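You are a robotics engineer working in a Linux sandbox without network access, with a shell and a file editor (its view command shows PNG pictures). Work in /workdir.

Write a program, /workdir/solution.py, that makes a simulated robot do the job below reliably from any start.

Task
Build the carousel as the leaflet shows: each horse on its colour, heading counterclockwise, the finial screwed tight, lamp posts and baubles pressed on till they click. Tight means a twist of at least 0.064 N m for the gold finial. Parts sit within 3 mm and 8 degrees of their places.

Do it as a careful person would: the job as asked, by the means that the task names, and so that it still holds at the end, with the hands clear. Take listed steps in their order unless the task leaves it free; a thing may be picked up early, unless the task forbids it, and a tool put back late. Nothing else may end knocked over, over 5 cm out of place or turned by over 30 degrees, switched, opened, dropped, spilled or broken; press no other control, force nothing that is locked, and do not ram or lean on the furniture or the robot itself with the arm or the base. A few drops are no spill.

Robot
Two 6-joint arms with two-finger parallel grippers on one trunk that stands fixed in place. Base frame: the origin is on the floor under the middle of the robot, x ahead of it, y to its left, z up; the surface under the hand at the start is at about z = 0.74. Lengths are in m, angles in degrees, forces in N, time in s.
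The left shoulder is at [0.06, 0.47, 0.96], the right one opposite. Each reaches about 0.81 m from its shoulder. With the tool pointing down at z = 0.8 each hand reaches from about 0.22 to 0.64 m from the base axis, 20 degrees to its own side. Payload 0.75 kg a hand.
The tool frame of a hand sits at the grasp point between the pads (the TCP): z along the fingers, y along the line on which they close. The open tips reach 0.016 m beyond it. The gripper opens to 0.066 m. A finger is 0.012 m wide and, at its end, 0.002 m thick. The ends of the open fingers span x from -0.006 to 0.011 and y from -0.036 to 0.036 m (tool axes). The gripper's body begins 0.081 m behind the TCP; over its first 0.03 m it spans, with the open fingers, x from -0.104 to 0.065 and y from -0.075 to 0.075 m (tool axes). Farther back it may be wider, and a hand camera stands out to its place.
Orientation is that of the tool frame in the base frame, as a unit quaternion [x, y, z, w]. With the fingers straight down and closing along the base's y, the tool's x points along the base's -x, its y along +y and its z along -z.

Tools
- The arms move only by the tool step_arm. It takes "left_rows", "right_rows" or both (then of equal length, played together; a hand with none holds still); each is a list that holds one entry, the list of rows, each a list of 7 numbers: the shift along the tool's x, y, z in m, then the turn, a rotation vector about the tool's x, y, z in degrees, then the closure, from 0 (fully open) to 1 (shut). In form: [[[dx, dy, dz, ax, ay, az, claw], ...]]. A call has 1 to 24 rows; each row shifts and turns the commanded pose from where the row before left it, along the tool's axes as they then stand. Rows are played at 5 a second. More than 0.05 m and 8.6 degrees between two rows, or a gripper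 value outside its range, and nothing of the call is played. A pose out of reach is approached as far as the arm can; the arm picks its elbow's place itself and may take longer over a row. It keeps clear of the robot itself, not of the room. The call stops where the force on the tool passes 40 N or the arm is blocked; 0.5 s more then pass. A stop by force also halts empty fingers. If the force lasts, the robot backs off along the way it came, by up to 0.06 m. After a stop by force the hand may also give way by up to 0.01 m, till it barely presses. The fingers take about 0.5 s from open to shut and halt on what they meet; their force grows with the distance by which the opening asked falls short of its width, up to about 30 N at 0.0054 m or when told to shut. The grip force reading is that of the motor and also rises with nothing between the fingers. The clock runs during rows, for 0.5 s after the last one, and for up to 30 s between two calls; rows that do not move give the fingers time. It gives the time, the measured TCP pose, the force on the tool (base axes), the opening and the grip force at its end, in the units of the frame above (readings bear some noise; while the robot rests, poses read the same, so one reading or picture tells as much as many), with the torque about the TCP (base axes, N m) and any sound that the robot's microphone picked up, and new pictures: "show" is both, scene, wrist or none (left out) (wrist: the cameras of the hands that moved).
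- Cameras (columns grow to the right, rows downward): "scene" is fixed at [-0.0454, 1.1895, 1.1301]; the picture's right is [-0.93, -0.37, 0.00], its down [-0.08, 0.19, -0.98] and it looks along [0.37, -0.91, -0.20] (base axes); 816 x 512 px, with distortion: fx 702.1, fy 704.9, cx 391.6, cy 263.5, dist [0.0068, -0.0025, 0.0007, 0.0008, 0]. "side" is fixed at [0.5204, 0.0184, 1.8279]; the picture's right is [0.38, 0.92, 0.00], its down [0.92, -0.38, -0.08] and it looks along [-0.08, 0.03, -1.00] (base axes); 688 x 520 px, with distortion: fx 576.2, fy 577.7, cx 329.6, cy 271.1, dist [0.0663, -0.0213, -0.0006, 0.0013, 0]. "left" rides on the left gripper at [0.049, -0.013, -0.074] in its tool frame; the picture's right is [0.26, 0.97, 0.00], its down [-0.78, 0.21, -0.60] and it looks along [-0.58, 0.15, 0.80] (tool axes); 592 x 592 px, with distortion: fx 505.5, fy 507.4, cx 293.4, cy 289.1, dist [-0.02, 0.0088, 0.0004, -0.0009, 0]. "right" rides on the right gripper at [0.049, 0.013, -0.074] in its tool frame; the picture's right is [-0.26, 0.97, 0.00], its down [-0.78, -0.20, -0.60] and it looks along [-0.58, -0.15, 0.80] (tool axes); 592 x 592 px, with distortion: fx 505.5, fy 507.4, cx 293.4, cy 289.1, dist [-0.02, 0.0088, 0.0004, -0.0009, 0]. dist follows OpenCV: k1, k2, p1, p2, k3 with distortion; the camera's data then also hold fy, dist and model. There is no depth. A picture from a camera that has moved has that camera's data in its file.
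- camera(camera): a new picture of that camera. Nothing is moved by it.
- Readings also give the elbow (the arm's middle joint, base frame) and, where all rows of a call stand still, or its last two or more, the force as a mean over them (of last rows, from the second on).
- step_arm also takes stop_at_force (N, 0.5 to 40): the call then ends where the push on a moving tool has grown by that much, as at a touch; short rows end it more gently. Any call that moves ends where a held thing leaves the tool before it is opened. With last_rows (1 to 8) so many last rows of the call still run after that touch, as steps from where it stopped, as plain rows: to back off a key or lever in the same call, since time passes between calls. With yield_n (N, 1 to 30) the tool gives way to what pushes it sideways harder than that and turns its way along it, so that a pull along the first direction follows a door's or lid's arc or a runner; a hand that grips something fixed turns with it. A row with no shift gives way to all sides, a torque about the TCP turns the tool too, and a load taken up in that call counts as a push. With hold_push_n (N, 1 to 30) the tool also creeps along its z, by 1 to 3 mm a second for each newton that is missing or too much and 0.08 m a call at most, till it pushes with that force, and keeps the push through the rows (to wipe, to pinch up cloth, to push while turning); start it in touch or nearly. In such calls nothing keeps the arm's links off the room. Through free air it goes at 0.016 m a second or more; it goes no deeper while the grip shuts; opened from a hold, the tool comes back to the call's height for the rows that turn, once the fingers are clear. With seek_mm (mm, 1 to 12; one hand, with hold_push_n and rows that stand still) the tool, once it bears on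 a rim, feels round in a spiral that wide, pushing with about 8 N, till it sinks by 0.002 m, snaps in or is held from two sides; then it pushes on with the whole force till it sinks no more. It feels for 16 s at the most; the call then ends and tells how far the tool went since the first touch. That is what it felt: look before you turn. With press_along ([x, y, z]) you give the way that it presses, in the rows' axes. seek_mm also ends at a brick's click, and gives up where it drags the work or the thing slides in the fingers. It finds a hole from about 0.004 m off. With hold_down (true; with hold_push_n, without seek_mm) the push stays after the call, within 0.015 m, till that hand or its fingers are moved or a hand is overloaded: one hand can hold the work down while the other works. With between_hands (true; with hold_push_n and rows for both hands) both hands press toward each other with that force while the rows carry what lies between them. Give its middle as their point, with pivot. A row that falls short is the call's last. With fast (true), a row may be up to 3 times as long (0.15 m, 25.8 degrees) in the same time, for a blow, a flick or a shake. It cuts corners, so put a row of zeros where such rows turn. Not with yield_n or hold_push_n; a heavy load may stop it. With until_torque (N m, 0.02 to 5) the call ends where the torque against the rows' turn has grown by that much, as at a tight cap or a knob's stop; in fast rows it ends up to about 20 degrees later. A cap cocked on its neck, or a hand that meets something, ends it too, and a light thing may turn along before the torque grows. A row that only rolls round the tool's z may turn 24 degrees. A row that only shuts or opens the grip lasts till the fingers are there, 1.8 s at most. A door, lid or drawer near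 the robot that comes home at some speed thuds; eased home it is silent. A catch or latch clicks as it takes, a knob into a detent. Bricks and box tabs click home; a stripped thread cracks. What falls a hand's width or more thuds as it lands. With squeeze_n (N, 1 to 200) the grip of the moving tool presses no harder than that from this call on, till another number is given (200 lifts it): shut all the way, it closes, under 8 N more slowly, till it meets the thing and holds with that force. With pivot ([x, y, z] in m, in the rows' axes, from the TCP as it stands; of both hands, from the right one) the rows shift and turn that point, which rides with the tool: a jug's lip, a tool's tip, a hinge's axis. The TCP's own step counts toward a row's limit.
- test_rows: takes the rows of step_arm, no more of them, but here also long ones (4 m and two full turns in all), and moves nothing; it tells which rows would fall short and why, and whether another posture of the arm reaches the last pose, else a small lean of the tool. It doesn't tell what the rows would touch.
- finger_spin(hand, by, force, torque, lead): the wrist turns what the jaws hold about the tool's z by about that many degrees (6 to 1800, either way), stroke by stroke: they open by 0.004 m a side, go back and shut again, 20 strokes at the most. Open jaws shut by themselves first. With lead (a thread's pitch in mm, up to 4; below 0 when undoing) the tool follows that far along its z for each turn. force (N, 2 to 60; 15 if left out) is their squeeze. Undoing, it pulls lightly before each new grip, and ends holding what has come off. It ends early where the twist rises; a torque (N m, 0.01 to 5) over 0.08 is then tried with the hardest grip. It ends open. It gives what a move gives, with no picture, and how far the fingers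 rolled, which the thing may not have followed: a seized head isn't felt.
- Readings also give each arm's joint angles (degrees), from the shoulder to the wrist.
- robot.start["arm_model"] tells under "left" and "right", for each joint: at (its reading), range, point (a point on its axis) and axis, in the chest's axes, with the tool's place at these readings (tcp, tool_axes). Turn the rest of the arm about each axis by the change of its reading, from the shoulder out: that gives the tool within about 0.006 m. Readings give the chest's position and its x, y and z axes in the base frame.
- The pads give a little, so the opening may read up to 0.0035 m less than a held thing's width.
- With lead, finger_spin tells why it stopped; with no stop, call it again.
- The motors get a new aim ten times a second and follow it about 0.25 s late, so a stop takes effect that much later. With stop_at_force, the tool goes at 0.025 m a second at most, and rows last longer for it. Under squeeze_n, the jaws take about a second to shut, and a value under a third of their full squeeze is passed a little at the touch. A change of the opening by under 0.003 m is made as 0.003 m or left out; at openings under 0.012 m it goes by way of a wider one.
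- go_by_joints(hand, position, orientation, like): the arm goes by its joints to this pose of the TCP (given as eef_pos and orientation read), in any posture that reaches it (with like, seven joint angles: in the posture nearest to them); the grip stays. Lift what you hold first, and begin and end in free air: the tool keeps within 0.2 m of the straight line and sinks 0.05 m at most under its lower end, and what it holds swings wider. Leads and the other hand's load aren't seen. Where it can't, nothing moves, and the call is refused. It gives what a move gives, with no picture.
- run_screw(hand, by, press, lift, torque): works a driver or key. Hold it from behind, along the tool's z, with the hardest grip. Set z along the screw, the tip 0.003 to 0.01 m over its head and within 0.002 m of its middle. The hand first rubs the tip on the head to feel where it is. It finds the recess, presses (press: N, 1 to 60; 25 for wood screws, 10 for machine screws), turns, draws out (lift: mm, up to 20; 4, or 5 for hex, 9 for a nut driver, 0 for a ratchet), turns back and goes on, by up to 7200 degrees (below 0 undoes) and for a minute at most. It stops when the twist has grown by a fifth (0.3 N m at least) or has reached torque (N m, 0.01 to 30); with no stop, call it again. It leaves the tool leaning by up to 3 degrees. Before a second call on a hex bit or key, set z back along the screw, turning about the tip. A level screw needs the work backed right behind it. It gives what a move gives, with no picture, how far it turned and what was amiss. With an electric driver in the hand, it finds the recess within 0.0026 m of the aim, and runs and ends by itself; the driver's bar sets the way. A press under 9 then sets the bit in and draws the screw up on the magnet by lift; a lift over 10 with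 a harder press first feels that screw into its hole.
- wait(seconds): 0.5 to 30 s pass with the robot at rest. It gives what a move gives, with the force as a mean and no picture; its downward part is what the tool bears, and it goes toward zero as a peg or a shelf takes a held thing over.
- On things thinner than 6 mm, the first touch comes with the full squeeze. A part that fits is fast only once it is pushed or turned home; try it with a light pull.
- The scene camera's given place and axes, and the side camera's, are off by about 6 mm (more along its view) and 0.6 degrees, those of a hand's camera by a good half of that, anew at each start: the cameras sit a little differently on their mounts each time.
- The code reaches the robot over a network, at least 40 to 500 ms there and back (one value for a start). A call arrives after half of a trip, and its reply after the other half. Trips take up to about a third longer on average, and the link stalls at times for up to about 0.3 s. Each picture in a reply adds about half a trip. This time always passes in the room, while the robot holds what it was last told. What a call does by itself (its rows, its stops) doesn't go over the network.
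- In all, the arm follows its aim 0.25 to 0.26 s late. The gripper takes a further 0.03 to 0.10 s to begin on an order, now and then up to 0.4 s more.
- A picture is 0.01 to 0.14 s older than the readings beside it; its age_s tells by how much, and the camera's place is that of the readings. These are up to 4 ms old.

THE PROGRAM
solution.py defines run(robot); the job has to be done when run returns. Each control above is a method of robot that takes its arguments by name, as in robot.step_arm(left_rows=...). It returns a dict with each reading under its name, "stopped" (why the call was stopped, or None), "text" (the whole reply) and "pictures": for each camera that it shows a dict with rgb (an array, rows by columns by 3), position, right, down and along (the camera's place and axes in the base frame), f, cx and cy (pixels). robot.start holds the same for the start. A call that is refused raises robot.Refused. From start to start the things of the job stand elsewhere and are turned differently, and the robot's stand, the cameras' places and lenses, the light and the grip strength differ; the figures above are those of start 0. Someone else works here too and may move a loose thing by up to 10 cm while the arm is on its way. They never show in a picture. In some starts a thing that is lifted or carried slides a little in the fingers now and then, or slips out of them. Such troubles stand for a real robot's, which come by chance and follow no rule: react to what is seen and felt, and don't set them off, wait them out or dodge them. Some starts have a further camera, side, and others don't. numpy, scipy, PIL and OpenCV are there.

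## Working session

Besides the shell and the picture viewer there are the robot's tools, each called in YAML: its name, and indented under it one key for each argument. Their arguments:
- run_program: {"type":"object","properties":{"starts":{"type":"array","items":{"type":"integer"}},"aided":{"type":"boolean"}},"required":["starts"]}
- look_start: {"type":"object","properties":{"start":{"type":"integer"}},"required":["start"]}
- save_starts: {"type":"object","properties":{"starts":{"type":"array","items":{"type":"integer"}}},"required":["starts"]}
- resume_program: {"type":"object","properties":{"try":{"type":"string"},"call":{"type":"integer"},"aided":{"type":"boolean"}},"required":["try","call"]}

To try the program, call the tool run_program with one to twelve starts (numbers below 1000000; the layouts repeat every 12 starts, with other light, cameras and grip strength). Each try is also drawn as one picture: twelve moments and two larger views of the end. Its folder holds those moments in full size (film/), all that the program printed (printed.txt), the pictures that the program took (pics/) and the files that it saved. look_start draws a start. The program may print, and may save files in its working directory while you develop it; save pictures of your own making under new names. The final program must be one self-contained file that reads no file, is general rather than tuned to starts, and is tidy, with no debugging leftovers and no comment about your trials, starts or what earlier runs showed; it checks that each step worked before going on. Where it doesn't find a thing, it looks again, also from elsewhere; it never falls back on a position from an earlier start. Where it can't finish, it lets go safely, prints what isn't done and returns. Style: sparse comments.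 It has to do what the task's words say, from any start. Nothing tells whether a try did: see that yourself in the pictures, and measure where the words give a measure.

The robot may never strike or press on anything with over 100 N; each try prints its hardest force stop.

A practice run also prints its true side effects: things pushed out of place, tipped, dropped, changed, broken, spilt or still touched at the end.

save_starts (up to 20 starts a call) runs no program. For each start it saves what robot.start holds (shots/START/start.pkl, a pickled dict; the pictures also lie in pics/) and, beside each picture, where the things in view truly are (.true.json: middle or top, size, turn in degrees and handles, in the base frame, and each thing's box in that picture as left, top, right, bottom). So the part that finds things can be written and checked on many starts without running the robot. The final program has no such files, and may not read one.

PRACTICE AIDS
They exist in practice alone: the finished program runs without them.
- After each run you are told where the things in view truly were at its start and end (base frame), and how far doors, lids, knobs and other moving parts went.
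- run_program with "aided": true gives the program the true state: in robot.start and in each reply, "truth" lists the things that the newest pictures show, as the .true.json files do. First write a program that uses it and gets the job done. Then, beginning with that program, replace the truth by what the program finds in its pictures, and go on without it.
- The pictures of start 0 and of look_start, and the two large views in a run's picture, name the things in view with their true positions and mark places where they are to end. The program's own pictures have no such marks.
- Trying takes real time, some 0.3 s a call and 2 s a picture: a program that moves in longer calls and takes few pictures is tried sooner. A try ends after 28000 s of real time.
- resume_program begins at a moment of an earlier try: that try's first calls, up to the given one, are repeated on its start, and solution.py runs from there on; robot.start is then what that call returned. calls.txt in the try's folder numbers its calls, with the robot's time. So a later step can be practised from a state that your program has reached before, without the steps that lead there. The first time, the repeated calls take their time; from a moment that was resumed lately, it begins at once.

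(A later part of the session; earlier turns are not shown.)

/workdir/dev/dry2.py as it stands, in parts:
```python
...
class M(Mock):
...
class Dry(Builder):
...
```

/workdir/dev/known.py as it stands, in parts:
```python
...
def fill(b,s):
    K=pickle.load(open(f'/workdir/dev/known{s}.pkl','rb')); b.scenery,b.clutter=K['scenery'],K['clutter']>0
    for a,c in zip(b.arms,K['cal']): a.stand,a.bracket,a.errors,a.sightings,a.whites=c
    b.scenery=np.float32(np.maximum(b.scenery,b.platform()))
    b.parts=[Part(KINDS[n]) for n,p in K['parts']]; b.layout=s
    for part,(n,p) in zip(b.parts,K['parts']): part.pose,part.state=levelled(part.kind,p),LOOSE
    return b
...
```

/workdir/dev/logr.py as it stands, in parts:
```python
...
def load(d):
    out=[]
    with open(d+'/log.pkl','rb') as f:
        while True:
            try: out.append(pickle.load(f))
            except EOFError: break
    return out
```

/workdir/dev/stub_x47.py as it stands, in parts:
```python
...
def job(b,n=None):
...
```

```bash
cd /workdir; diff -r src_bak22 src; cat dev/stub_x47.py; cat dev/dry2.py; cat /tmp/dryh.py; cat build.py
```

```text
diff -r src_bak22/10_core.py src/10_core.py
3c3
< All poses are 4x4 matrices in the deck frame: origin in the middle of the carousel's deck, z up,
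---
> All poses are 4x4 matrices in the frame of the carousel's deck as it stands at first: origin in its middle, z up,
diff -r src_bak22/20_shapes.py src/20_shapes.py
184a185,186
> # The deck stands loose on its tray; set_deck keeps this up to date.
> DECK_POSE = np.eye(4)
diff -r src_bak22/30_vision.py src/30_vision.py
75c75,76
<     return np.where(x * x + y * y < DECK_RADIUS ** 2, 0, np.where(on_tray, TRAY_Z, TABLE_Z))
---
>     on_deck = (x - DECK_POSE[0, 3]) ** 2 + (y - DECK_POSE[1, 3]) ** 2 < DECK_RADIUS ** 2
>     return np.where(on_deck, 0, np.where(on_tray, TRAY_Z, TABLE_Z))
diff -r src_bak22/60_deck.py src/60_deck.py
29c29
< def sight_deck(view, guess):
---
> def sight_deck(view, guess, others=()):
32c32
<     pose, met, count, firmness = fit_shape(DECK, guess, [view], lambda p: (stiffness, gap(p, guess)),
---
>     pose, met, count, firmness = fit_shape(DECK, guess, [view], lambda p: (stiffness, gap(p, guess)), others,
diff -r src_bak22/62_parts.py src/62_parts.py
182c182,183
<         return [shift(*middle) @ turn(Z, np.pi) @ shift(*-middle) @ pose]
---
>         turned = shift(*middle) @ turn(Z, np.pi) @ shift(*-middle) @ pose
>         return [turned, pose @ turn(Z, np.pi)] if kind in HORSES and abs(pose[2, 1]) > 0.5 else [turned]
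diff -r src_bak22/66_raking.py src/66_raking.py
41,42c41,43
<         by_key = (points[..., 2] < KEY_SPOT[2]) & (norm(points[..., :2] - KEY_SPOT[:2], axis=-1) < 17 * MM)
<         return above.all(-1), (above | by_key & (norm(points[..., :2], axis=-1) > DECK_RADIUS + margin)).all(-1)
---
>         key, middle = apply(DECK_POSE, [KEY_SPOT, (0, 0, 0)])[:, :2]
>         by_key = (points[..., 2] < KEY_SPOT[2]) & (norm(points[..., :2] - key, axis=-1) < 17 * MM)
>         return above.all(-1), (above | by_key & (norm(points[..., :2] - middle, axis=-1) > DECK_RADIUS + margin)).all(-1)
diff -r src_bak22/70_bench.py src/70_bench.py
5d4
< ON_DECK = norm(SEARCH_AREA[..., :2], axis=2) < DECK_RADIUS
8c7
< DECK_IN_PLACE = DECK, np.eye(4)
---
> DECK_IN_PLACE = DECK, DECK_POSE
12a12,16
> def set_deck(pose):
>     DECK_POSE[:] = pose
>     SEARCH_AREA[..., 2] = ground(SEARCH_AREA)
> 
> 
28c32,33
<         self.robot = robot
---
>         set_deck(np.eye(4))
>         self.robot, self.deck_lost = robot, False
182c187
<                 area = ON_DECK if on_deck else WORK_AREA & (bare < 0.3 if kind is CANOPY else busy)
---
>                 area = SEARCH_AREA[..., 2] == 0 if on_deck else WORK_AREA & (bare < 0.3 if kind is CANOPY else busy)
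diff -r src_bak22/80_hands.py src/80_hands.py
5a6,8
> # The canopy may have swivelled; a horse may lean or face the other way.
> CANOPY_TURNS = turn(Z, np.array([0, -6, 6]) * DEG)
> HORSE_TURNS = np.r_[turn(Y, np.array([0, -6, 6]) * DEG), [turn(Z, np.pi)]]
23c26
<         starts = pose @ turn(Z if kind is CANOPY else Y, np.array([0, -6, 6] if kind in (CANOPY, *HORSES) else [0]) * DEG)
---
>         starts = pose @ (CANOPY_TURNS if kind is CANOPY else HORSE_TURNS if kind in HORSES else np.eye(4)[None])
diff -r src_bak22/85_fitting.py src/85_fitting.py
58,59c58
<             if quality < 0.25:
<                 raise Trouble("the canopy is not to be seen in its place")
---
>             self.expect_carousel(quality > 0.25)
64,65c63,66
<         for view in views:
<             seen = fit_shape(shape, pose, [view], lambda p: (stiffness, gap(p, pose)), others, (10, 6, 4, 3, 2, 2))[0]
---
>         fits = [fit_shape(shape, pose, [view], lambda p: (stiffness, gap(p, pose)), others, (10, 6, 4, 3, 2, 2))
>                 for view in views]
>         self.expect_carousel(sum((met - 0.35) * count for _, met, count, _ in fits) > -10)
>         for view, (seen, *_) in zip(views, fits):
69a71,108
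>     def expect_carousel(self, seen):
>         if not seen:
>             self.deck_lost = True
>             raise Trouble("the carousel is not to be seen in its place")
> 
>     def spot_carousel(self, view):
>         """The deck's pose by a view from above of the deck itself or of the canopy over it, or None."""
>         if not self.those(FITTED, CANOPY):
>             guess = spot_deck(view, 0.2, np.arange(0, 360, 8) * DEG)
>             sighting = guess is not None and sight_deck(
>                 view, guess, [(part.shape, guess @ inv(DECK_POSE) @ part.pose) for part in self.those(FITTED)])
>             return view.pose @ inv(sighting[0]) if sighting else None
>         view.cover([])
>         before = self.those(FITTED, CANOPY)[0].pose
>         x, y, yaw = combos(*[range(-120, 121, 8)] * 2, range(-20, 25, 5))
>         poses = shift(x * MM, y * MM) @ before @ turn(Z, yaw * DEG)
>         guess = poses[likeness(CANOPY.shape, poses, [view], 200).argmax()]
>         pose, quality = best_fit(refine(CANOPY, start, [view], [], anchored(CANOPY, start, RESTING_SPREAD), (12, 7, 4, 3, 2))
>                                  for start in (guess, *look_alikes(CANOPY, guess)))
>         return facing(CANOPY.period, before, pose) @ inv(before) @ DECK_POSE if quality > 0.45 else None
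> 
>     def follow_deck(self):
>         """Looks for the carousel from above; if it has been shifted, all that is fitted has gone along."""
>         self.deck_lost = False
>         for lean, arm in itertools.product((0, 0.4), self.arms):
>             pose = self.spot_carousel(self.look_at(arm, DECK_POSE[:3, 3], 0.34, unit(DOWN + (lean, 0, 0)), 0.07))
>             if pose is not None:
>                 break
>         else:
>             raise Trouble("the carousel is not to be found")
>         pose = raised(upright(pose), -pose[2, 3])
>         if (norm(gap(DECK_POSE, pose).reshape(2, 3), axis=1) > (4 * MM, 4 * DEG)).any():
>             for part in self.those(FITTED):
>                 part.pose = pose @ inv(DECK_POSE) @ part.pose
>             fixtures = np.where(self.scenery > ground(FLOOR_PLAN) + MM, self.scenery, TABLE_Z)
>             set_deck(pose)
>             self.scenery = np.float32(np.maximum(fixtures, ground(FLOOR_PLAN)))
> 
247c286
<             angle = wrap(lead - np.arctan2(*canopy.pose[1::-1, 0]), CANOPY.period)
---
>             angle = wrap(lead - np.arctan2(*(inv(DECK_POSE) @ canopy.pose)[1::-1, 0]), CANOPY.period)
diff -r src_bak22/90_builder.py src/90_builder.py
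15c15
< ROD_TOP = np.array([0, 0, 134]) * MM
---
> ROD_TOP = shift(z=134 * MM)
22c22
<     things, poses = [DECK_IN_PLACE], {None: np.eye(4)}
---
>     things, poses = [DECK_IN_PLACE], {None: DECK_POSE}
187,188c187,188
<             if arm.part in self.those(HELD, FINIAL) and norm(arm.held()[:3, 3] - ROD_TOP) < 7 * MM:
<                 self.let_go(arm, arm.part, shift(*ROD_TOP), FITTED)
---
>             if arm.part in self.those(HELD, FINIAL) and norm((arm.held() - DECK_POSE @ ROD_TOP)[:3, 3]) < 7 * MM:
>                 self.let_go(arm, arm.part, DECK_POSE @ ROD_TOP, FITTED)
204a205,206
>                     if self.deck_lost:
>                         self.follow_deck()
import sys,os
sys.path.insert(0,'/workdir/dev')
from h import *
import lib
def shove(b,rng):
    T=b.terrain(); c=DECK_POSE[:3,3].copy(); best=(np.inf,)
    A=attitudes(range(0,360,20),(20,35,50,62),(0,90,180,270))
    for h in rng.permutation(np.arange(0,360,20)):
        R=turn(Z,h*DEG)[:3,:3]; d=R[:,0]; e=c+.038*d
        if not(-.027<e[0]<.012 and abs(e[1])<.05): continue
        if any(norm(apply(p.pose,p.shape.points[:200])[:,:2]-e[:2],axis=1).min()<.088 for p in b.those(LOOSE)): continue
        for off in rng.permutation([-22,22]):
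            p0=c+R@turn(Z,off*DEG)[:3,:3]@(-.089,0,-.014); tools=shift(*p0)@A@shift(*-PAD_END)
            for arm in b.arms:
                k=effort(arm,tools,T,0)+effort(arm,shift(*-.012*d)@tools,T,0)+arm.cost(arm.joints(shift(*.05*d)@tools,arm.joints(tools)))+(tools[:,:3,2]@d<.2)*9
                if k.min()<best[0]: best=k.min(),arm,tools[k.argmin()],d
        if best[0]<3: break
    if not best[0]<9: return lib.ev('X no shove')
    _,arm,tool,d=best; lib.ev('X shove %s %s cost %.1f %s'%(arm.side,np.round(d,2),best[0],desc(tool)))
    b.park(b.other(arm)); b.park(arm); arm.rest(3,0); t0=shift(*-.012*d)@tool; b.hover(arm,t0); arm.poise(raised(t0,6*MM),PAD_END,2*MM,2); arm.land(t0)
    arm.glide(shift(*.047*d)@tool,pace=.008); arm.glide(t0,pace=.015); arm.lift(.035); b.park(arm); arm.rest(3,FULL_OPENING)
def job(b,n=None):
    n=n or int(os.getcwd()[-3:]); rng=np.random.default_rng(n); C=type(b); _s=C.step; _f=C.follow_deck
    when,rev={254:([2,9,13],5),263:([6,11,14],None),259:([3,10,15],7),261:([5,8,12],None)}[n]; revs=[rev]
    def follow(s):
        _f(s); lib.ev('X followed %s yaw %.1f'%(mm(DECK_POSE[:2,3]),np.arctan2(*DECK_POSE[1::-1,0])/DEG)+''.join(tru(s,p).split(' tilt')[0] for p in s.those(FITTED,POST,BAUBLE)))
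    C.follow_deck=follow
    def step(s,kind,carrier,offset):
        if s.done in when:
            when.remove(s.done); shove(s,rng)
        if s.done in revs:
            revs.clear(); lib.ev('X reversed'); p=s.set_in(kind,Seat(offset@turn(Z,np.pi))); p.pose=p.pose@turn(Z,np.pi)
        return _s(s,kind,carrier,offset)
    C.step=step; b.build(); b.withdraw()
def run(robot):
    go(robot,cap=14,wall=1300,job=job)
"""dry run of the planning on a kinematic mock, no vision"""
from x import *
from mock import Mock
import traceback
class M(Mock):
    def step_arm(s,show=None,**k):
        r=Mock.step_arm(s,None,**k); s.t=getattr(s,'t',0)+.8
        for h in ('left','right'):
            if h+'_rows' in k: s.t+=.2*len(k[h+'_rows'][0])
            if s.o[h]<1e-4: r[h+'_opening']=s.width
        return r
    def go_by_joints(s,**k):
        s.t=getattr(s,'t',0)+2.2; r=Mock.go_by_joints(s,**k)
        for h in ('left','right'):
            if s.o[h]<1e-4: r[h+'_opening']=s.width
        return r
class V:
    def __init__(s): s.screens=[]
    def cover(s,*a): pass
Arm.look=lambda arm:(arm.rest(),V())[1]
class Dry(Builder):
    def persist(s,job,*a,**k): return Builder.persist(s,job,*a,tries=3)
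    n=0; log=''
    def say(s,t): s.log+=t+' '
    def sight(s,p,v,*a): pass
    single_out=sight
    def feel_hold(s,a): pass
    def witness(s,w): return w.look()
    def register(s,v,seat): return v
    def measure(s,p,pose,v,spread=None):
        if p.kind is FINIAL and spread==(1.5,1.5,2,2,2,2): return raised(pose,-3*MM),.8
        return pose,.8
    def wind(s,arm,f,h,t): s.say('stroke%d'%((len(t)-1)*7.5))
    def square_up(s,c,pose,*a): return pose
    def survey(s): pass
    def find(s):
        for p in s.those(MISSING):
            spot=np.r_[p.middle[:2],ground(p.middle)]; s.look_at(s.nearer(spot),spot,.27); p.state=LOOSE
            if p.pose[2,2]<.95: p.pose=dropped(p.shape,(shift(*p.middle)@turn(Z,np.arctan2(p.pose[1,2],p.pose[0,2]))@turn(Y,p.kind.rests[1])@shift(*-p.shape.middle))[None])[0]
            s.say('->(%d,%d)'%tuple(p.middle[:2]/MM))
    def press(s,arm,*a): arm.clicked=not arm.part; s.say("P%d"%(np.arccos(-arm.tool()[2,2])/DEG)) if not arm.part else 0
    def grasp(s,arm,part,tool,opening):
        s.robot.width=.023 if part.kind is FINIAL else part.kind.width-MM
        s.say('%s:%s%d'%(''.join(w[:2] for w in part.kind.name.split()),arm.side[0],np.arccos(-tool[2,2])/DEG)); return Builder.grasp(s,arm,part,tool,opening)
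    def put_down(s,arm,pose,*a): s.say('?' if a else 'v' if pose[2,2]>.9 else '_'); Builder.put_down(s,arm,pose,*a)
    def rake(s,p): s.say('RAKE(%d,%d)'%tuple(p.middle[:2]/MM)); Builder.rake(s,p)
    def sink(s,arm,goal): s.say('=%d'%(np.arccos(-arm.tool()[2,2])/DEG)); return Builder.sink(s,arm,goal)
import lib
_init=Trouble.__init__
def ti(s,*a):
    _init(s,*a); print('   at',' '.join(f.name for f in traceback.extract_stack()[4:-1]))
Trouble.__init__=ti
lib.refine=lambda kind,start,*a,**k:(start,.8)
if __name__=='__main__':
  for s in map(int,sys.argv[1:]):
    r=M(s); r.start=pickle.load(open(f'/workdir/dev/known{s}.pkl','rb'))['start']; b=fill(Dry(r),s); t0=time.process_time()
    try: b.build(); b.withdraw()
    except Trouble as e: print('FAIL',e); pickle.dump([(p.pose,p.state) for p in b.parts],open(f'fail{s}.pkl','wb'))
    except Exception: traceback.print_exc()
    print(s,'done',b.done,'cpu %.0f sim %.0f calls %d'%(time.process_time()-t0,r.t,r.n),b.log,flush=True)
import sys,os
sys.path.insert(0,'/workdir/dev'); os.chdir('/workdir/dev')
from dry2 import *
import h
r=M(7); r.start=pickle.load(open('/workdir/dev/known7.pkl','rb'))['start']; b=fill(Dry(r),7); b.O=None
os.makedirs('/tmp/dh',exist_ok=True); os.chdir('/tmp/dh')
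h.save_ck=lambda *a:0.0; h.now=lambda b:0.0; h.hook=lambda b:None
h.instrument(b,5,500,2)
try: b.build()
except h.Stop as e: print('stop',e)
import glob
open('/workdir/solution.py','w').write('\n\n\n'.join(open(f).read().strip('\n') for f in sorted(glob.glob('/workdir/src/[0-9]*.py')))+'\n')
```

```bash
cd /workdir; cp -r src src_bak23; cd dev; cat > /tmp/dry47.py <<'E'
import sys,os
sys.path.insert(0,'/workdir/dev'); os.chdir('/workdir/dev')
from dry2 import *
import stub_x47, lib
lib.ev=lambda *a:print('EV',*a)
n=int(sys.argv[1]); s=n%12
r=M(s); r.start=pickle.load(open(f'/workdir/dev/known{s}.pkl','rb'))['start']; b=fill(Dry(r),s)
try: stub_x47.job(b,n)
except Trouble as e: print('FAIL',e)
print(b.done,b.log)
E
(time timeout 200 python3 /tmp/dry47.py 259) > /tmp/d1.txt 2>&1 &
(time timeout 200 python3 /tmp/dryh.py) > /tmp/d2.txt 2>&1; wait; tail -20 /tmp/d1.txt; tail /tmp/d2.txt
```

```text
EV X shove right [0.17 0.98 0.  ] cost 0.5 az 80 lean 35 roll 0 camunder
   at persist step step inspect view_of watch move_to_best move travel cross
EV X reversed
EV X shove left [-0.17 -0.98  0.  ] cost 0.0 az -100 lean 20 roll -20 camover
EV X shove left [ 0.17 -0.98  0.  ] cost 0.0 az -100 lean 50 roll 0 camunder
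16 ba:r45 v lapo:r14 _ lapo:l36 =53 P14 lapo:r27 =62 P24 lapo:r16 _ lapo:l36 =54 P0 lapo:r35 =54 P15 puho:l47 =46 whho:l40 =39 teho:l25 =24 piho:l14 =14 loco:r0 v loco:l15 =15 upco:r54 =53 ca:l25 =25 fi:l33 =75 stroke142 ba:l20 =62 P33 ba:l8 =74 P15 ba:l24 =24 P24 ba:l43 =39 P15 

real	0m56.790s
user	0m55.639s
sys	0m1.146s
# view_of -> post
# inspect -> (0.0,0.0,0.0) [0. 0. 0.]
# pinch post(47.0,-47.0,23.0)
# astride left az -52 lean 24 roll 0 camover
# press -> clicks+1 z-floor 10.5 F[0. 0. 0.] xy(0.0,0.0)
stop until

real	0m10.381s
user	0m9.761s
sys	0m0.471s
```

```bash
cd /workdir; cat src/85_fitting.py
```

```text
# ---------------------------------------------------------------- fitting parts

AIM_SPOTS = combos(*[np.arange(-2, 2.01, 0.1) * MM] * 2).T
TENON_TURNS = np.array([0, 0, 3, -3, 5.5, -5.5]) * DEG
PINCH_FORCES, FOOT_FORCES = (6, 9, 12, 15, 18, 18), (6, 9, 12, 15, 18, 21, 24, 24)
POST_FOOT, POST_STEM, THREAD = np.array([12.5, 18, 6]) * MM
FINIAL_OPENING, FINIAL_SQUEEZE, FINIAL_TORQUE = FINIAL.width + FINGER_ROOM, 20, 0.09


class Seat:
    """The place of a part on the deck, or on the part that carries it."""

    def __init__(self, offset, carrier=None):
        self.offset, self.carrier = offset, carrier

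    @property
    def base(self):
        return (self.carrier.shape, self.carrier.pose) if self.carrier else DECK_IN_PLACE

    @property
    def pose(self):
        return self.base[1] @ self.offset


class Fitter(Hands):
    """Sets parts into their seats with one hand while the other hand's camera watches."""

    def watch_posts(self, watcher, points):
        """Postures from which the free arm's camera sees these points, their costs and the costs of pairing them."""
        worker, middle = self.other(watcher), points.mean(0)
        drops = np.linspace(0, worker.part.kind.mouth + LINE_UP, 3) if worker.part else [0]
        hanging = [(shape, raised(pose, -drop)) for shape, pose in limbs(worker) + burden(worker) for drop in drops]
        terrain = Terrain(self.scenery, self.things(), hanging)
        q, sights, cost = viewpoints(watcher, middle, (0.15, 0.18, 0.22, 0.27), terrain, 22 * MM)
        eyes, blockers = (watcher.tool(q) @ watcher.mount)[:, :3, 3], self.things() + limbs(worker)
        hidden = np.mean([cast(p, unit(eyes - p), blockers)[0] < norm(eyes - p, axis=1) for p in points], 0)
        cost = 0.3 * cost + 8 * hidden + 10 * norm(eyes - middle, axis=1) + 8 * (sights[:, 2] + 0.5) ** 2
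        level = unit(sights[:, :2])
        return q, cost, 4 * (level @ level.T) ** 2 + 0.1 * norm(q - q[:, None], axis=2)

    def witness(self, watcher):
        """A view of the work, with a fresh reading of the other arm, which settles a little after each move."""
        view, worker = watcher.look(), self.other(watcher)
        worker.note(watcher.reply)
        view.screens += limbs(worker)[:3]
        view.cover([])
        return view

    def place_canopy(self, canopy, pose):
        for part in (*self.those(FITTED, BAUBLE), canopy):
            part.pose = pose @ inv(canopy.pose) @ part.pose

    def register(self, views, seat):
        """Sets the poses of these views right by the thing that bears the seat."""
        if seat.carrier and seat.carrier.kind is CANOPY:
            pose, quality = self.measure(seat.carrier, seat.carrier.pose, views, (1, 1, 0.3, 1, 1, 5))
            self.expect_carousel(quality > 0.25)
            self.place_canopy(seat.carrier, pose)
        shape, pose = seat.base
        others = [thing for thing in self.things() if thing[0] is not shape] + sum(map(burden, self.arms), [])
        stiffness = np.diag(np.repeat([1 / (1.5 * MM), 1 / (0.5 * DEG)], 3) ** 2)
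        fits = [fit_shape(shape, pose, [view], lambda p: (stiffness, gap(p, pose)), others, (10, 6, 4, 3, 2, 2))
                for view in views]
        self.expect_carousel(sum((met - 0.35) * count for _, met, count, _ in fits) > -10)
        for view, (seen, *_) in zip(views, fits):
            view.pose = pose @ inv(seen) @ view.pose
            view.screens = [(screen, pose @ inv(seen) @ place) for screen, place in view.screens]
        return views

    def expect_carousel(self, seen):
        if not seen:
            self.deck_lost = True
            raise Trouble("the carousel is not to be seen in its place")

    def spot_carousel(self, view):
        """The deck's pose by a view from above of the deck itself or of the canopy over it, or None."""
        if not self.those(FITTED, CANOPY):
            guess = spot_deck(view, 0.2, np.arange(0, 360, 8) * DEG)
            sighting = guess is not None and sight_deck(
                view, guess, [(part.shape, guess @ inv(DECK_POSE) @ part.pose) for part in self.those(FITTED)])
            return view.pose @ inv(sighting[0]) if sighting else None
        view.cover([])
        before = self.those(FITTED, CANOPY)[0].pose
        x, y, yaw = combos(*[range(-120, 121, 8)] * 2, range(-20, 25, 5))
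        poses = shift(x * MM, y * MM) @ before @ turn(Z, yaw * DEG)
        guess = poses[likeness(CANOPY.shape, poses, [view], 200).argmax()]
        pose, quality = best_fit(refine(CANOPY, start, [view], [], anchored(CANOPY, start, RESTING_SPREAD), (12, 7, 4, 3, 2))
                                 for start in (guess, *look_alikes(CANOPY, guess)))
        return facing(CANOPY.period, before, pose) @ inv(before) @ DECK_POSE if quality > 0.45 else None

    def follow_deck(self):
        """Looks for the carousel from above; if it has been shifted, all that is fitted has gone along."""
        self.deck_lost = False
        for lean, arm in itertools.product((0, 0.4), self.arms):
            pose = self.spot_carousel(self.look_at(arm, DECK_POSE[:3, 3], 0.34, unit(DOWN + (lean, 0, 0)), 0.07))
            if pose is not None:
                break
        else:
            raise Trouble("the carousel is not to be found")
        pose = raised(upright(pose), -pose[2, 3])
        if (norm(gap(DECK_POSE, pose).reshape(2, 3), axis=1) > (4 * MM, 4 * DEG)).any():
            for part in self.those(FITTED):
                part.pose = pose @ inv(DECK_POSE) @ part.pose
            fixtures = np.where(self.scenery > ground(FLOOR_PLAN) + MM, self.scenery, TABLE_Z)
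            set_deck(pose)
            self.scenery = np.float32(np.maximum(fixtures, ground(FLOOR_PLAN)))

    def watch(self, watcher, points, seat):
        """Two views of these points from different sides."""
        self.open_wide(watcher)
        q, cost, pairing = self.watch_posts(watcher, points)
        partners = (cost + pairing).min(1, initial=np.inf)
        first = self.move_to_best(watcher, q, cost + partners + 1e-3 * norm(q - watcher.q, axis=1))
        view = self.witness(watcher)
        self.move_to_best(watcher, q, cost + pairing[first])
        return self.register([view, self.witness(watcher)], seat)

    def approach(self, arm, seat):
        kind = arm.part.kind
        cost, _, goal = best_pose(arm, seat.pose[None], self.terrain(), 2 * MM, rise=kind.mouth + LINE_UP)
        if not np.isfinite(cost):
            raise Trouble(f"the {kind.name} cannot be brought to its place in this grip")
        self.hover(arm, raised(goal, kind.mouth) @ inv(arm.hold))

    def line_up(self, arm, seat):
        """Holds the part just over its seat and has the other hand measure how it sits; gives its goal."""
        part, mouth = arm.part, arm.part.kind.mouth
        arm.glide(raised(facing(part.kind.period, arm.held(), seat.pose), mouth + LINE_UP) @ inv(arm.hold))
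        views = self.watch(self.other(arm), apply(seat.pose, [(0, 0, mouth + z * MM) for z in (0, 12, 24)]), seat)
        if not self.refit_hold(arm, views, lambda start: self.measure(part, start, views)):
            raise Trouble(f"the {part.kind.name} does not sit well in the hand")
        if part.kind in COLUMNS:
            arm.hold = inv(arm.tool()) @ self.square_up(part, arm.held(), views)
        return facing(part.kind.period, arm.held(), seat.pose)

    def peck(self, arm, goal):
        """Sets the part lightly on the likeliest spots, one after the other, till it sinks in.

        The finial keeps well off its rod and is set down only once, as its thread could catch before the hand rises."""
        kind, foot = arm.part.kind, arm.hold[:3, 3]
        mouth, depth = raised(goal, kind.mouth), np.clip(0.45 * kind.mouth, 2.8 * MM, 4.5 * MM)
        bite = min(0.76 * depth, 0.6 * kind.mouth)
        arm.poise(raised(mouth, (10 if kind is FINIAL else 4) * MM) @ inv(arm.hold), foot, 0.8 * MM, 3)
        odds, drift = bell(AIM_SPOTS, 0.5 * MM), np.zeros(2)
        for angle in [0] if kind is FINIAL else TENON_TURNS * (kind in COLUMNS):
            spot = AIM_SPOTS[cv2.GaussianBlur(odds.reshape(41, 41), (0, 0), 3).argmax()]
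            arm.land(shift(*spot - drift, -depth) @ mouth @ turn(Z, angle) @ inv(arm.hold))
            offset = (arm.held() - mouth)[:3, 3]
            if -bite - 0.2 * MM < offset[2] < 2.2 * MM - depth:
                arm.play([arm.aim + arm.give(1.5 * DOWN, foot)] * 2)
            if (arm.held() - mouth)[2, 3] < -bite:
                return True
            drift += 0.4 * (offset[:2] - spot)
            odds *= 1 - 0.9 * bell(AIM_SPOTS - offset[:2], 0.33 * MM)
        return False

    def is_in(self, arm, seat):
        """Whether the other hand sees the part below the rim of its seat."""
        kind, views = arm.part.kind, self.register([self.witness(self.other(arm))], seat)
        pose, quality = refine(kind, arm.held(), views, self.things(), anchored(kind, arm.held(), (1, 1, 3, 4, 4, 1)))
        return quality > 0.3 and (pose - seat.pose)[2, 3] < max(kind.mouth - 1.2 * MM, 1.2 * MM)

    def has_caught(self, arm, goal, canopy):
        """Whether the finial's thread has caught, so that the canopy comes along when it is lifted a little."""
        for height in np.arange(6, 17, 2) * MM:
            arm.glide(raised(goal, height) @ inv(arm.hold), pace=4 * MM)
            views, rise = [self.witness(self.other(arm))], (arm.held() - goal)[2, 3]
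            if rise > 4.5 * MM:
                break
        pose, _ = best_fit(self.measure(canopy, raised(canopy.pose, z), views, (1, 1, 2, 1, 1, 5)) for z in (0, rise))
        return (pose - canopy.pose)[2, 3] > 2 * MM

    def enter(self, arm, seat):
        """Gets the part into its seat, as far as it goes without force; gives the pose that it has when home."""
        kind = arm.part.kind
        self.approach(arm, seat)
        for _ in range(6):
            goal = self.line_up(arm, seat)
            if norm(gap(arm.held(), goal)[3:]) > 7 * DEG:
                arm.lift(LINE_UP)
                self.approach(arm, seat)
            elif self.peck(arm, goal) and self.is_in(arm, seat) or kind is FINIAL and self.has_caught(arm, goal, seat.carrier):
                goal = facing(0, arm.held(), shift(*(arm.held() - goal)[:2, 3]) @ goal)
                if self.sink(arm, goal):
                    return goal
        raise Trouble(f"the {kind.name} does not go in")

    def sink(self, arm, goal):
        """Slides a part down into its seat; False if it sticks."""
        for height in np.arange(0, arm.part.kind.mouth, 12 * MM)[::-1]:
            arm.glide(raised(goal, height) @ inv(arm.hold), pace=4 * MM)
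            if (arm.held() - goal)[2, 3] > height + 12 * MM:
                break
        arm.play([arm.aim + arm.give(2 * DOWN, arm.hold[:3, 3])] * 2)
        return (arm.held() - goal)[2, 3] < 5 * MM

    def clicked(self):
        return any(arm.clicked for arm in self.arms)

    def hush(self):
        for arm in self.arms:
            arm.clicked = False

    def press(self, arm, point, floor, forces, centring):
        """Presses with a point of the tool, force after force, till there is a click or it sinks to the place `floor`.

        `centring` is the share of its sideways drift that is made good each time, so that a tall part does not jam."""
        aim = arm.aim
        with suppress(Trouble):
            for force in forces:
                offset = apply(arm.tool(), [point])[0] - floor
                if self.clicked() or offset[2] < 0:
                    break
                aim = aim + centring * (arm.joints(shift(*-offset[:2]) @ arm.tool(), arm.q) - arm.q)
                arm.play([aim + arm.give(force * DOWN, point)] * 2)

    def view_of(self, part, seat):
        watcher = max(self.arms, key=lambda arm: norm(arm.tool()[:2, 3] - part.pose[:2, 3]))
        return self.watch(watcher, apply(part.pose, part.shape.points[:5]), seat)

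    def inspect(self, part, seat):
        """Measures a part that has been let go; gives how far it is from its seat, as a nudge."""
        views = self.view_of(part, seat)
        part.pose, quality = self.measure(part, part.pose, views, (1.5, 1.5, 2, 4, 4, 5))
        if quality < 0.35:
            part.state = MISSING
            raise Trouble(f"the {part.kind.name} is not in its place")
        if part.kind is LOWER:
            part.pose = self.square_up(part, part.pose, views)
        middle = shift(*part.shape.middle)
        return gap(facing(part.kind.period, part.pose, seat.pose) @ middle, part.pose @ middle)

    @contextmanager
    def astride(self, arm, tool, opening, tall=0.0):
        """Brings the open fingers down about a fitted part, and afterwards takes them off it whatever has happened.

        `tall` is how much farther than usual the part stands up between them."""
        arm.rest(2, opening)
        self.hover(arm, raised(tool, tall))
        arm.poise(raised(tool, tall + 8 * MM), PAD_END, 1.5 * MM, 3)
        arm.land(tool)
        arm.confirm(tool, 3 * MM)
        try:
            yield
        finally:
            arm.rest(2, opening, squeeze_n=200)
            arm.lift(tall + HOVER)

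    def grip_in_place(self, part):
        """The arm, the tool's pose and the opening with which to grip a fitted part."""
        cost, *grip = best_grip(part, self.arms, self.terrain(part), SLANT_COSTS[:, None], (np.inf, np.inf))
        if not np.isfinite(cost):
            raise Trouble(f"no hand gets at the {part.kind.name}")
        return grip

    def low_grip(self, post):
        """Like `grip_in_place`, but so that the fingertips bear on a lamp post's foot and cannot slide."""
        corners, opening = shift(*PAD_END) @ shift(-5.5 * MM * np.clip(SLANTS / (25 * DEG), -1, 1)), POST.width + FINGER_ROOM
        tools = raised(post.pose, POST_FOOT) @ SPINS @ inv(corners @ turn(Y, np.pi - SLANTS))[:, None]
        costs = np.array([effort(arm, tools, self.terrain(post), opening) for arm in self.arms]) + 3 * SLANT_COSTS[:, None]
        if not np.isfinite(costs.min()):
            raise Trouble("no hand gets at the foot of the lamp post")
        side, slant, spin = np.unravel_index(costs.argmin(), costs.shape)
        return self.arms[side], tools[slant, spin], opening

    def pinch(self, part, grip, forces, centring=0.0, tall=0.0):
        """Grips a part on its peg, in another way each time, and presses it down."""
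        arm, tool, opening = grip
        foot = (inv(tool) @ part.pose)[:3, 3]
        arm.rest(2, opening)
        self.hover(arm, raised(tool, tall))
        seen, quality = self.measure(part, part.pose, [self.witness(arm)], (2, 2, 0.7, 1, 1, 1))
        tool = shift(*(seen - part.pose)[:3, 3] * (quality > 0.35)) @ tool
        with self.astride(arm, tool, opening, tall):
            arm.rest(5, 0)
            self.press(arm, foot, apply(tool, [foot])[0] + (6 * MM + tall / 4) * DOWN, forces, centring)
            arm.slacken()
        arm.mishaps.append(arm.joints(tool))

    def true_up(self, lead, tolerance):
        """Turns the canopy lightly by its hub till it is square with the deck, but for this lead."""
        canopy = self.those(FITTED, CANOPY)[0]
        for _ in range(3):
            self.view_of(canopy, Seat(np.eye(4), canopy))
            angle = wrap(lead - np.arctan2(*(inv(DECK_POSE) @ canopy.pose)[1::-1, 0]), CANOPY.period)
            if abs(angle) < tolerance:
                break
            arm, tool, opening = self.grip_in_place(canopy)
            with self.astride(arm, tool, opening):
                arm.rest(8, 0, squeeze_n=5)
                arm.glide(canopy.pose @ turn(Z, angle) @ inv(canopy.pose) @ tool)
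            self.place_canopy(canopy, canopy.pose @ turn(Z, angle))

    def screw(self, finial, seat):
        """Turns the finial down till it withstands the torque."""
        terrain, home = self.terrain(finial), raised(upright(seat.pose), -THREAD)
        arm, tools = max(((arm, longest_stroke(arm, raised(home, 2 * MM), hold, terrain))
                          for hold in holds(FINIAL)[::-1] for arm in self.arms), key=lambda stroke: len(stroke[1]))
        if len(tools) < 5:
            raise Trouble("no hand can turn the finial")
        with self.astride(arm, raised(tools[0], finial.pose[2, 3] - home[2, 3]), FINIAL_OPENING):
            self.wind(arm, finial, home, tools)

    def resistance(self, arm, tools):
        """Turns the hand through these poses; gives the mean torque that it then bears."""
        arm.glide(*tools)
        torques = [arm.wrench[5]]
        for _ in range(2):
            arm.rest()
            torques.append(arm.wrench[5])
        return np.mean(torques)

    def wind(self, arm, finial, home, tools):
        """Turns stroke by stroke, first with open fingers, till the torque twice in a row is well over that of free turning.

        The last strokes are short, as the fingers slide on the tight finial and would then lever it aside."""
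        free, firm, short = [], 0, 0
        for count in range(8 * len(SPINS) // len(tools) + 40):
            pose, quality = self.measure(finial, finial.pose, [self.witness(arm)], (1.5, 1.5, 2, 2, 2, 2))
            if quality < 0.35:
                raise Trouble("the finial is not to be seen")
            left, idle = np.clip(pose[2, 3] - home[2, 3], 0, THREAD), count < 3
            finial.pose, stroke = raised(home, left), raised(tools, left - MM)
            short += bool(short or left < 0.9 * MM)
            if not idle:
                arm.rest(4, 0, squeeze_n=FINIAL_SQUEEZE + max(short - 28, 0))
                if abs(arm.opening - 23 * MM) > 2.4 * MM:
                    raise Trouble("the fingers have missed the finial")
            torque = self.resistance(arm, stroke[1:4])
            firm = firm + 1 if not idle and torque > np.percentile(free, 70) + FINIAL_TORQUE else 0
            if firm >= 2 and left < 1.5 * MM:
                return
            if idle or not (short or firm):
                free.append(torque)
            if idle or short or firm:
                stroke = stroke[:4]
            arm.glide(*stroke[4:])
            arm.rest(2, FINIAL_OPENING, squeeze_n=200)
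            arm.glide(*raised(stroke[::-1], MM))
        raise Trouble("the finial does not get tight")
```

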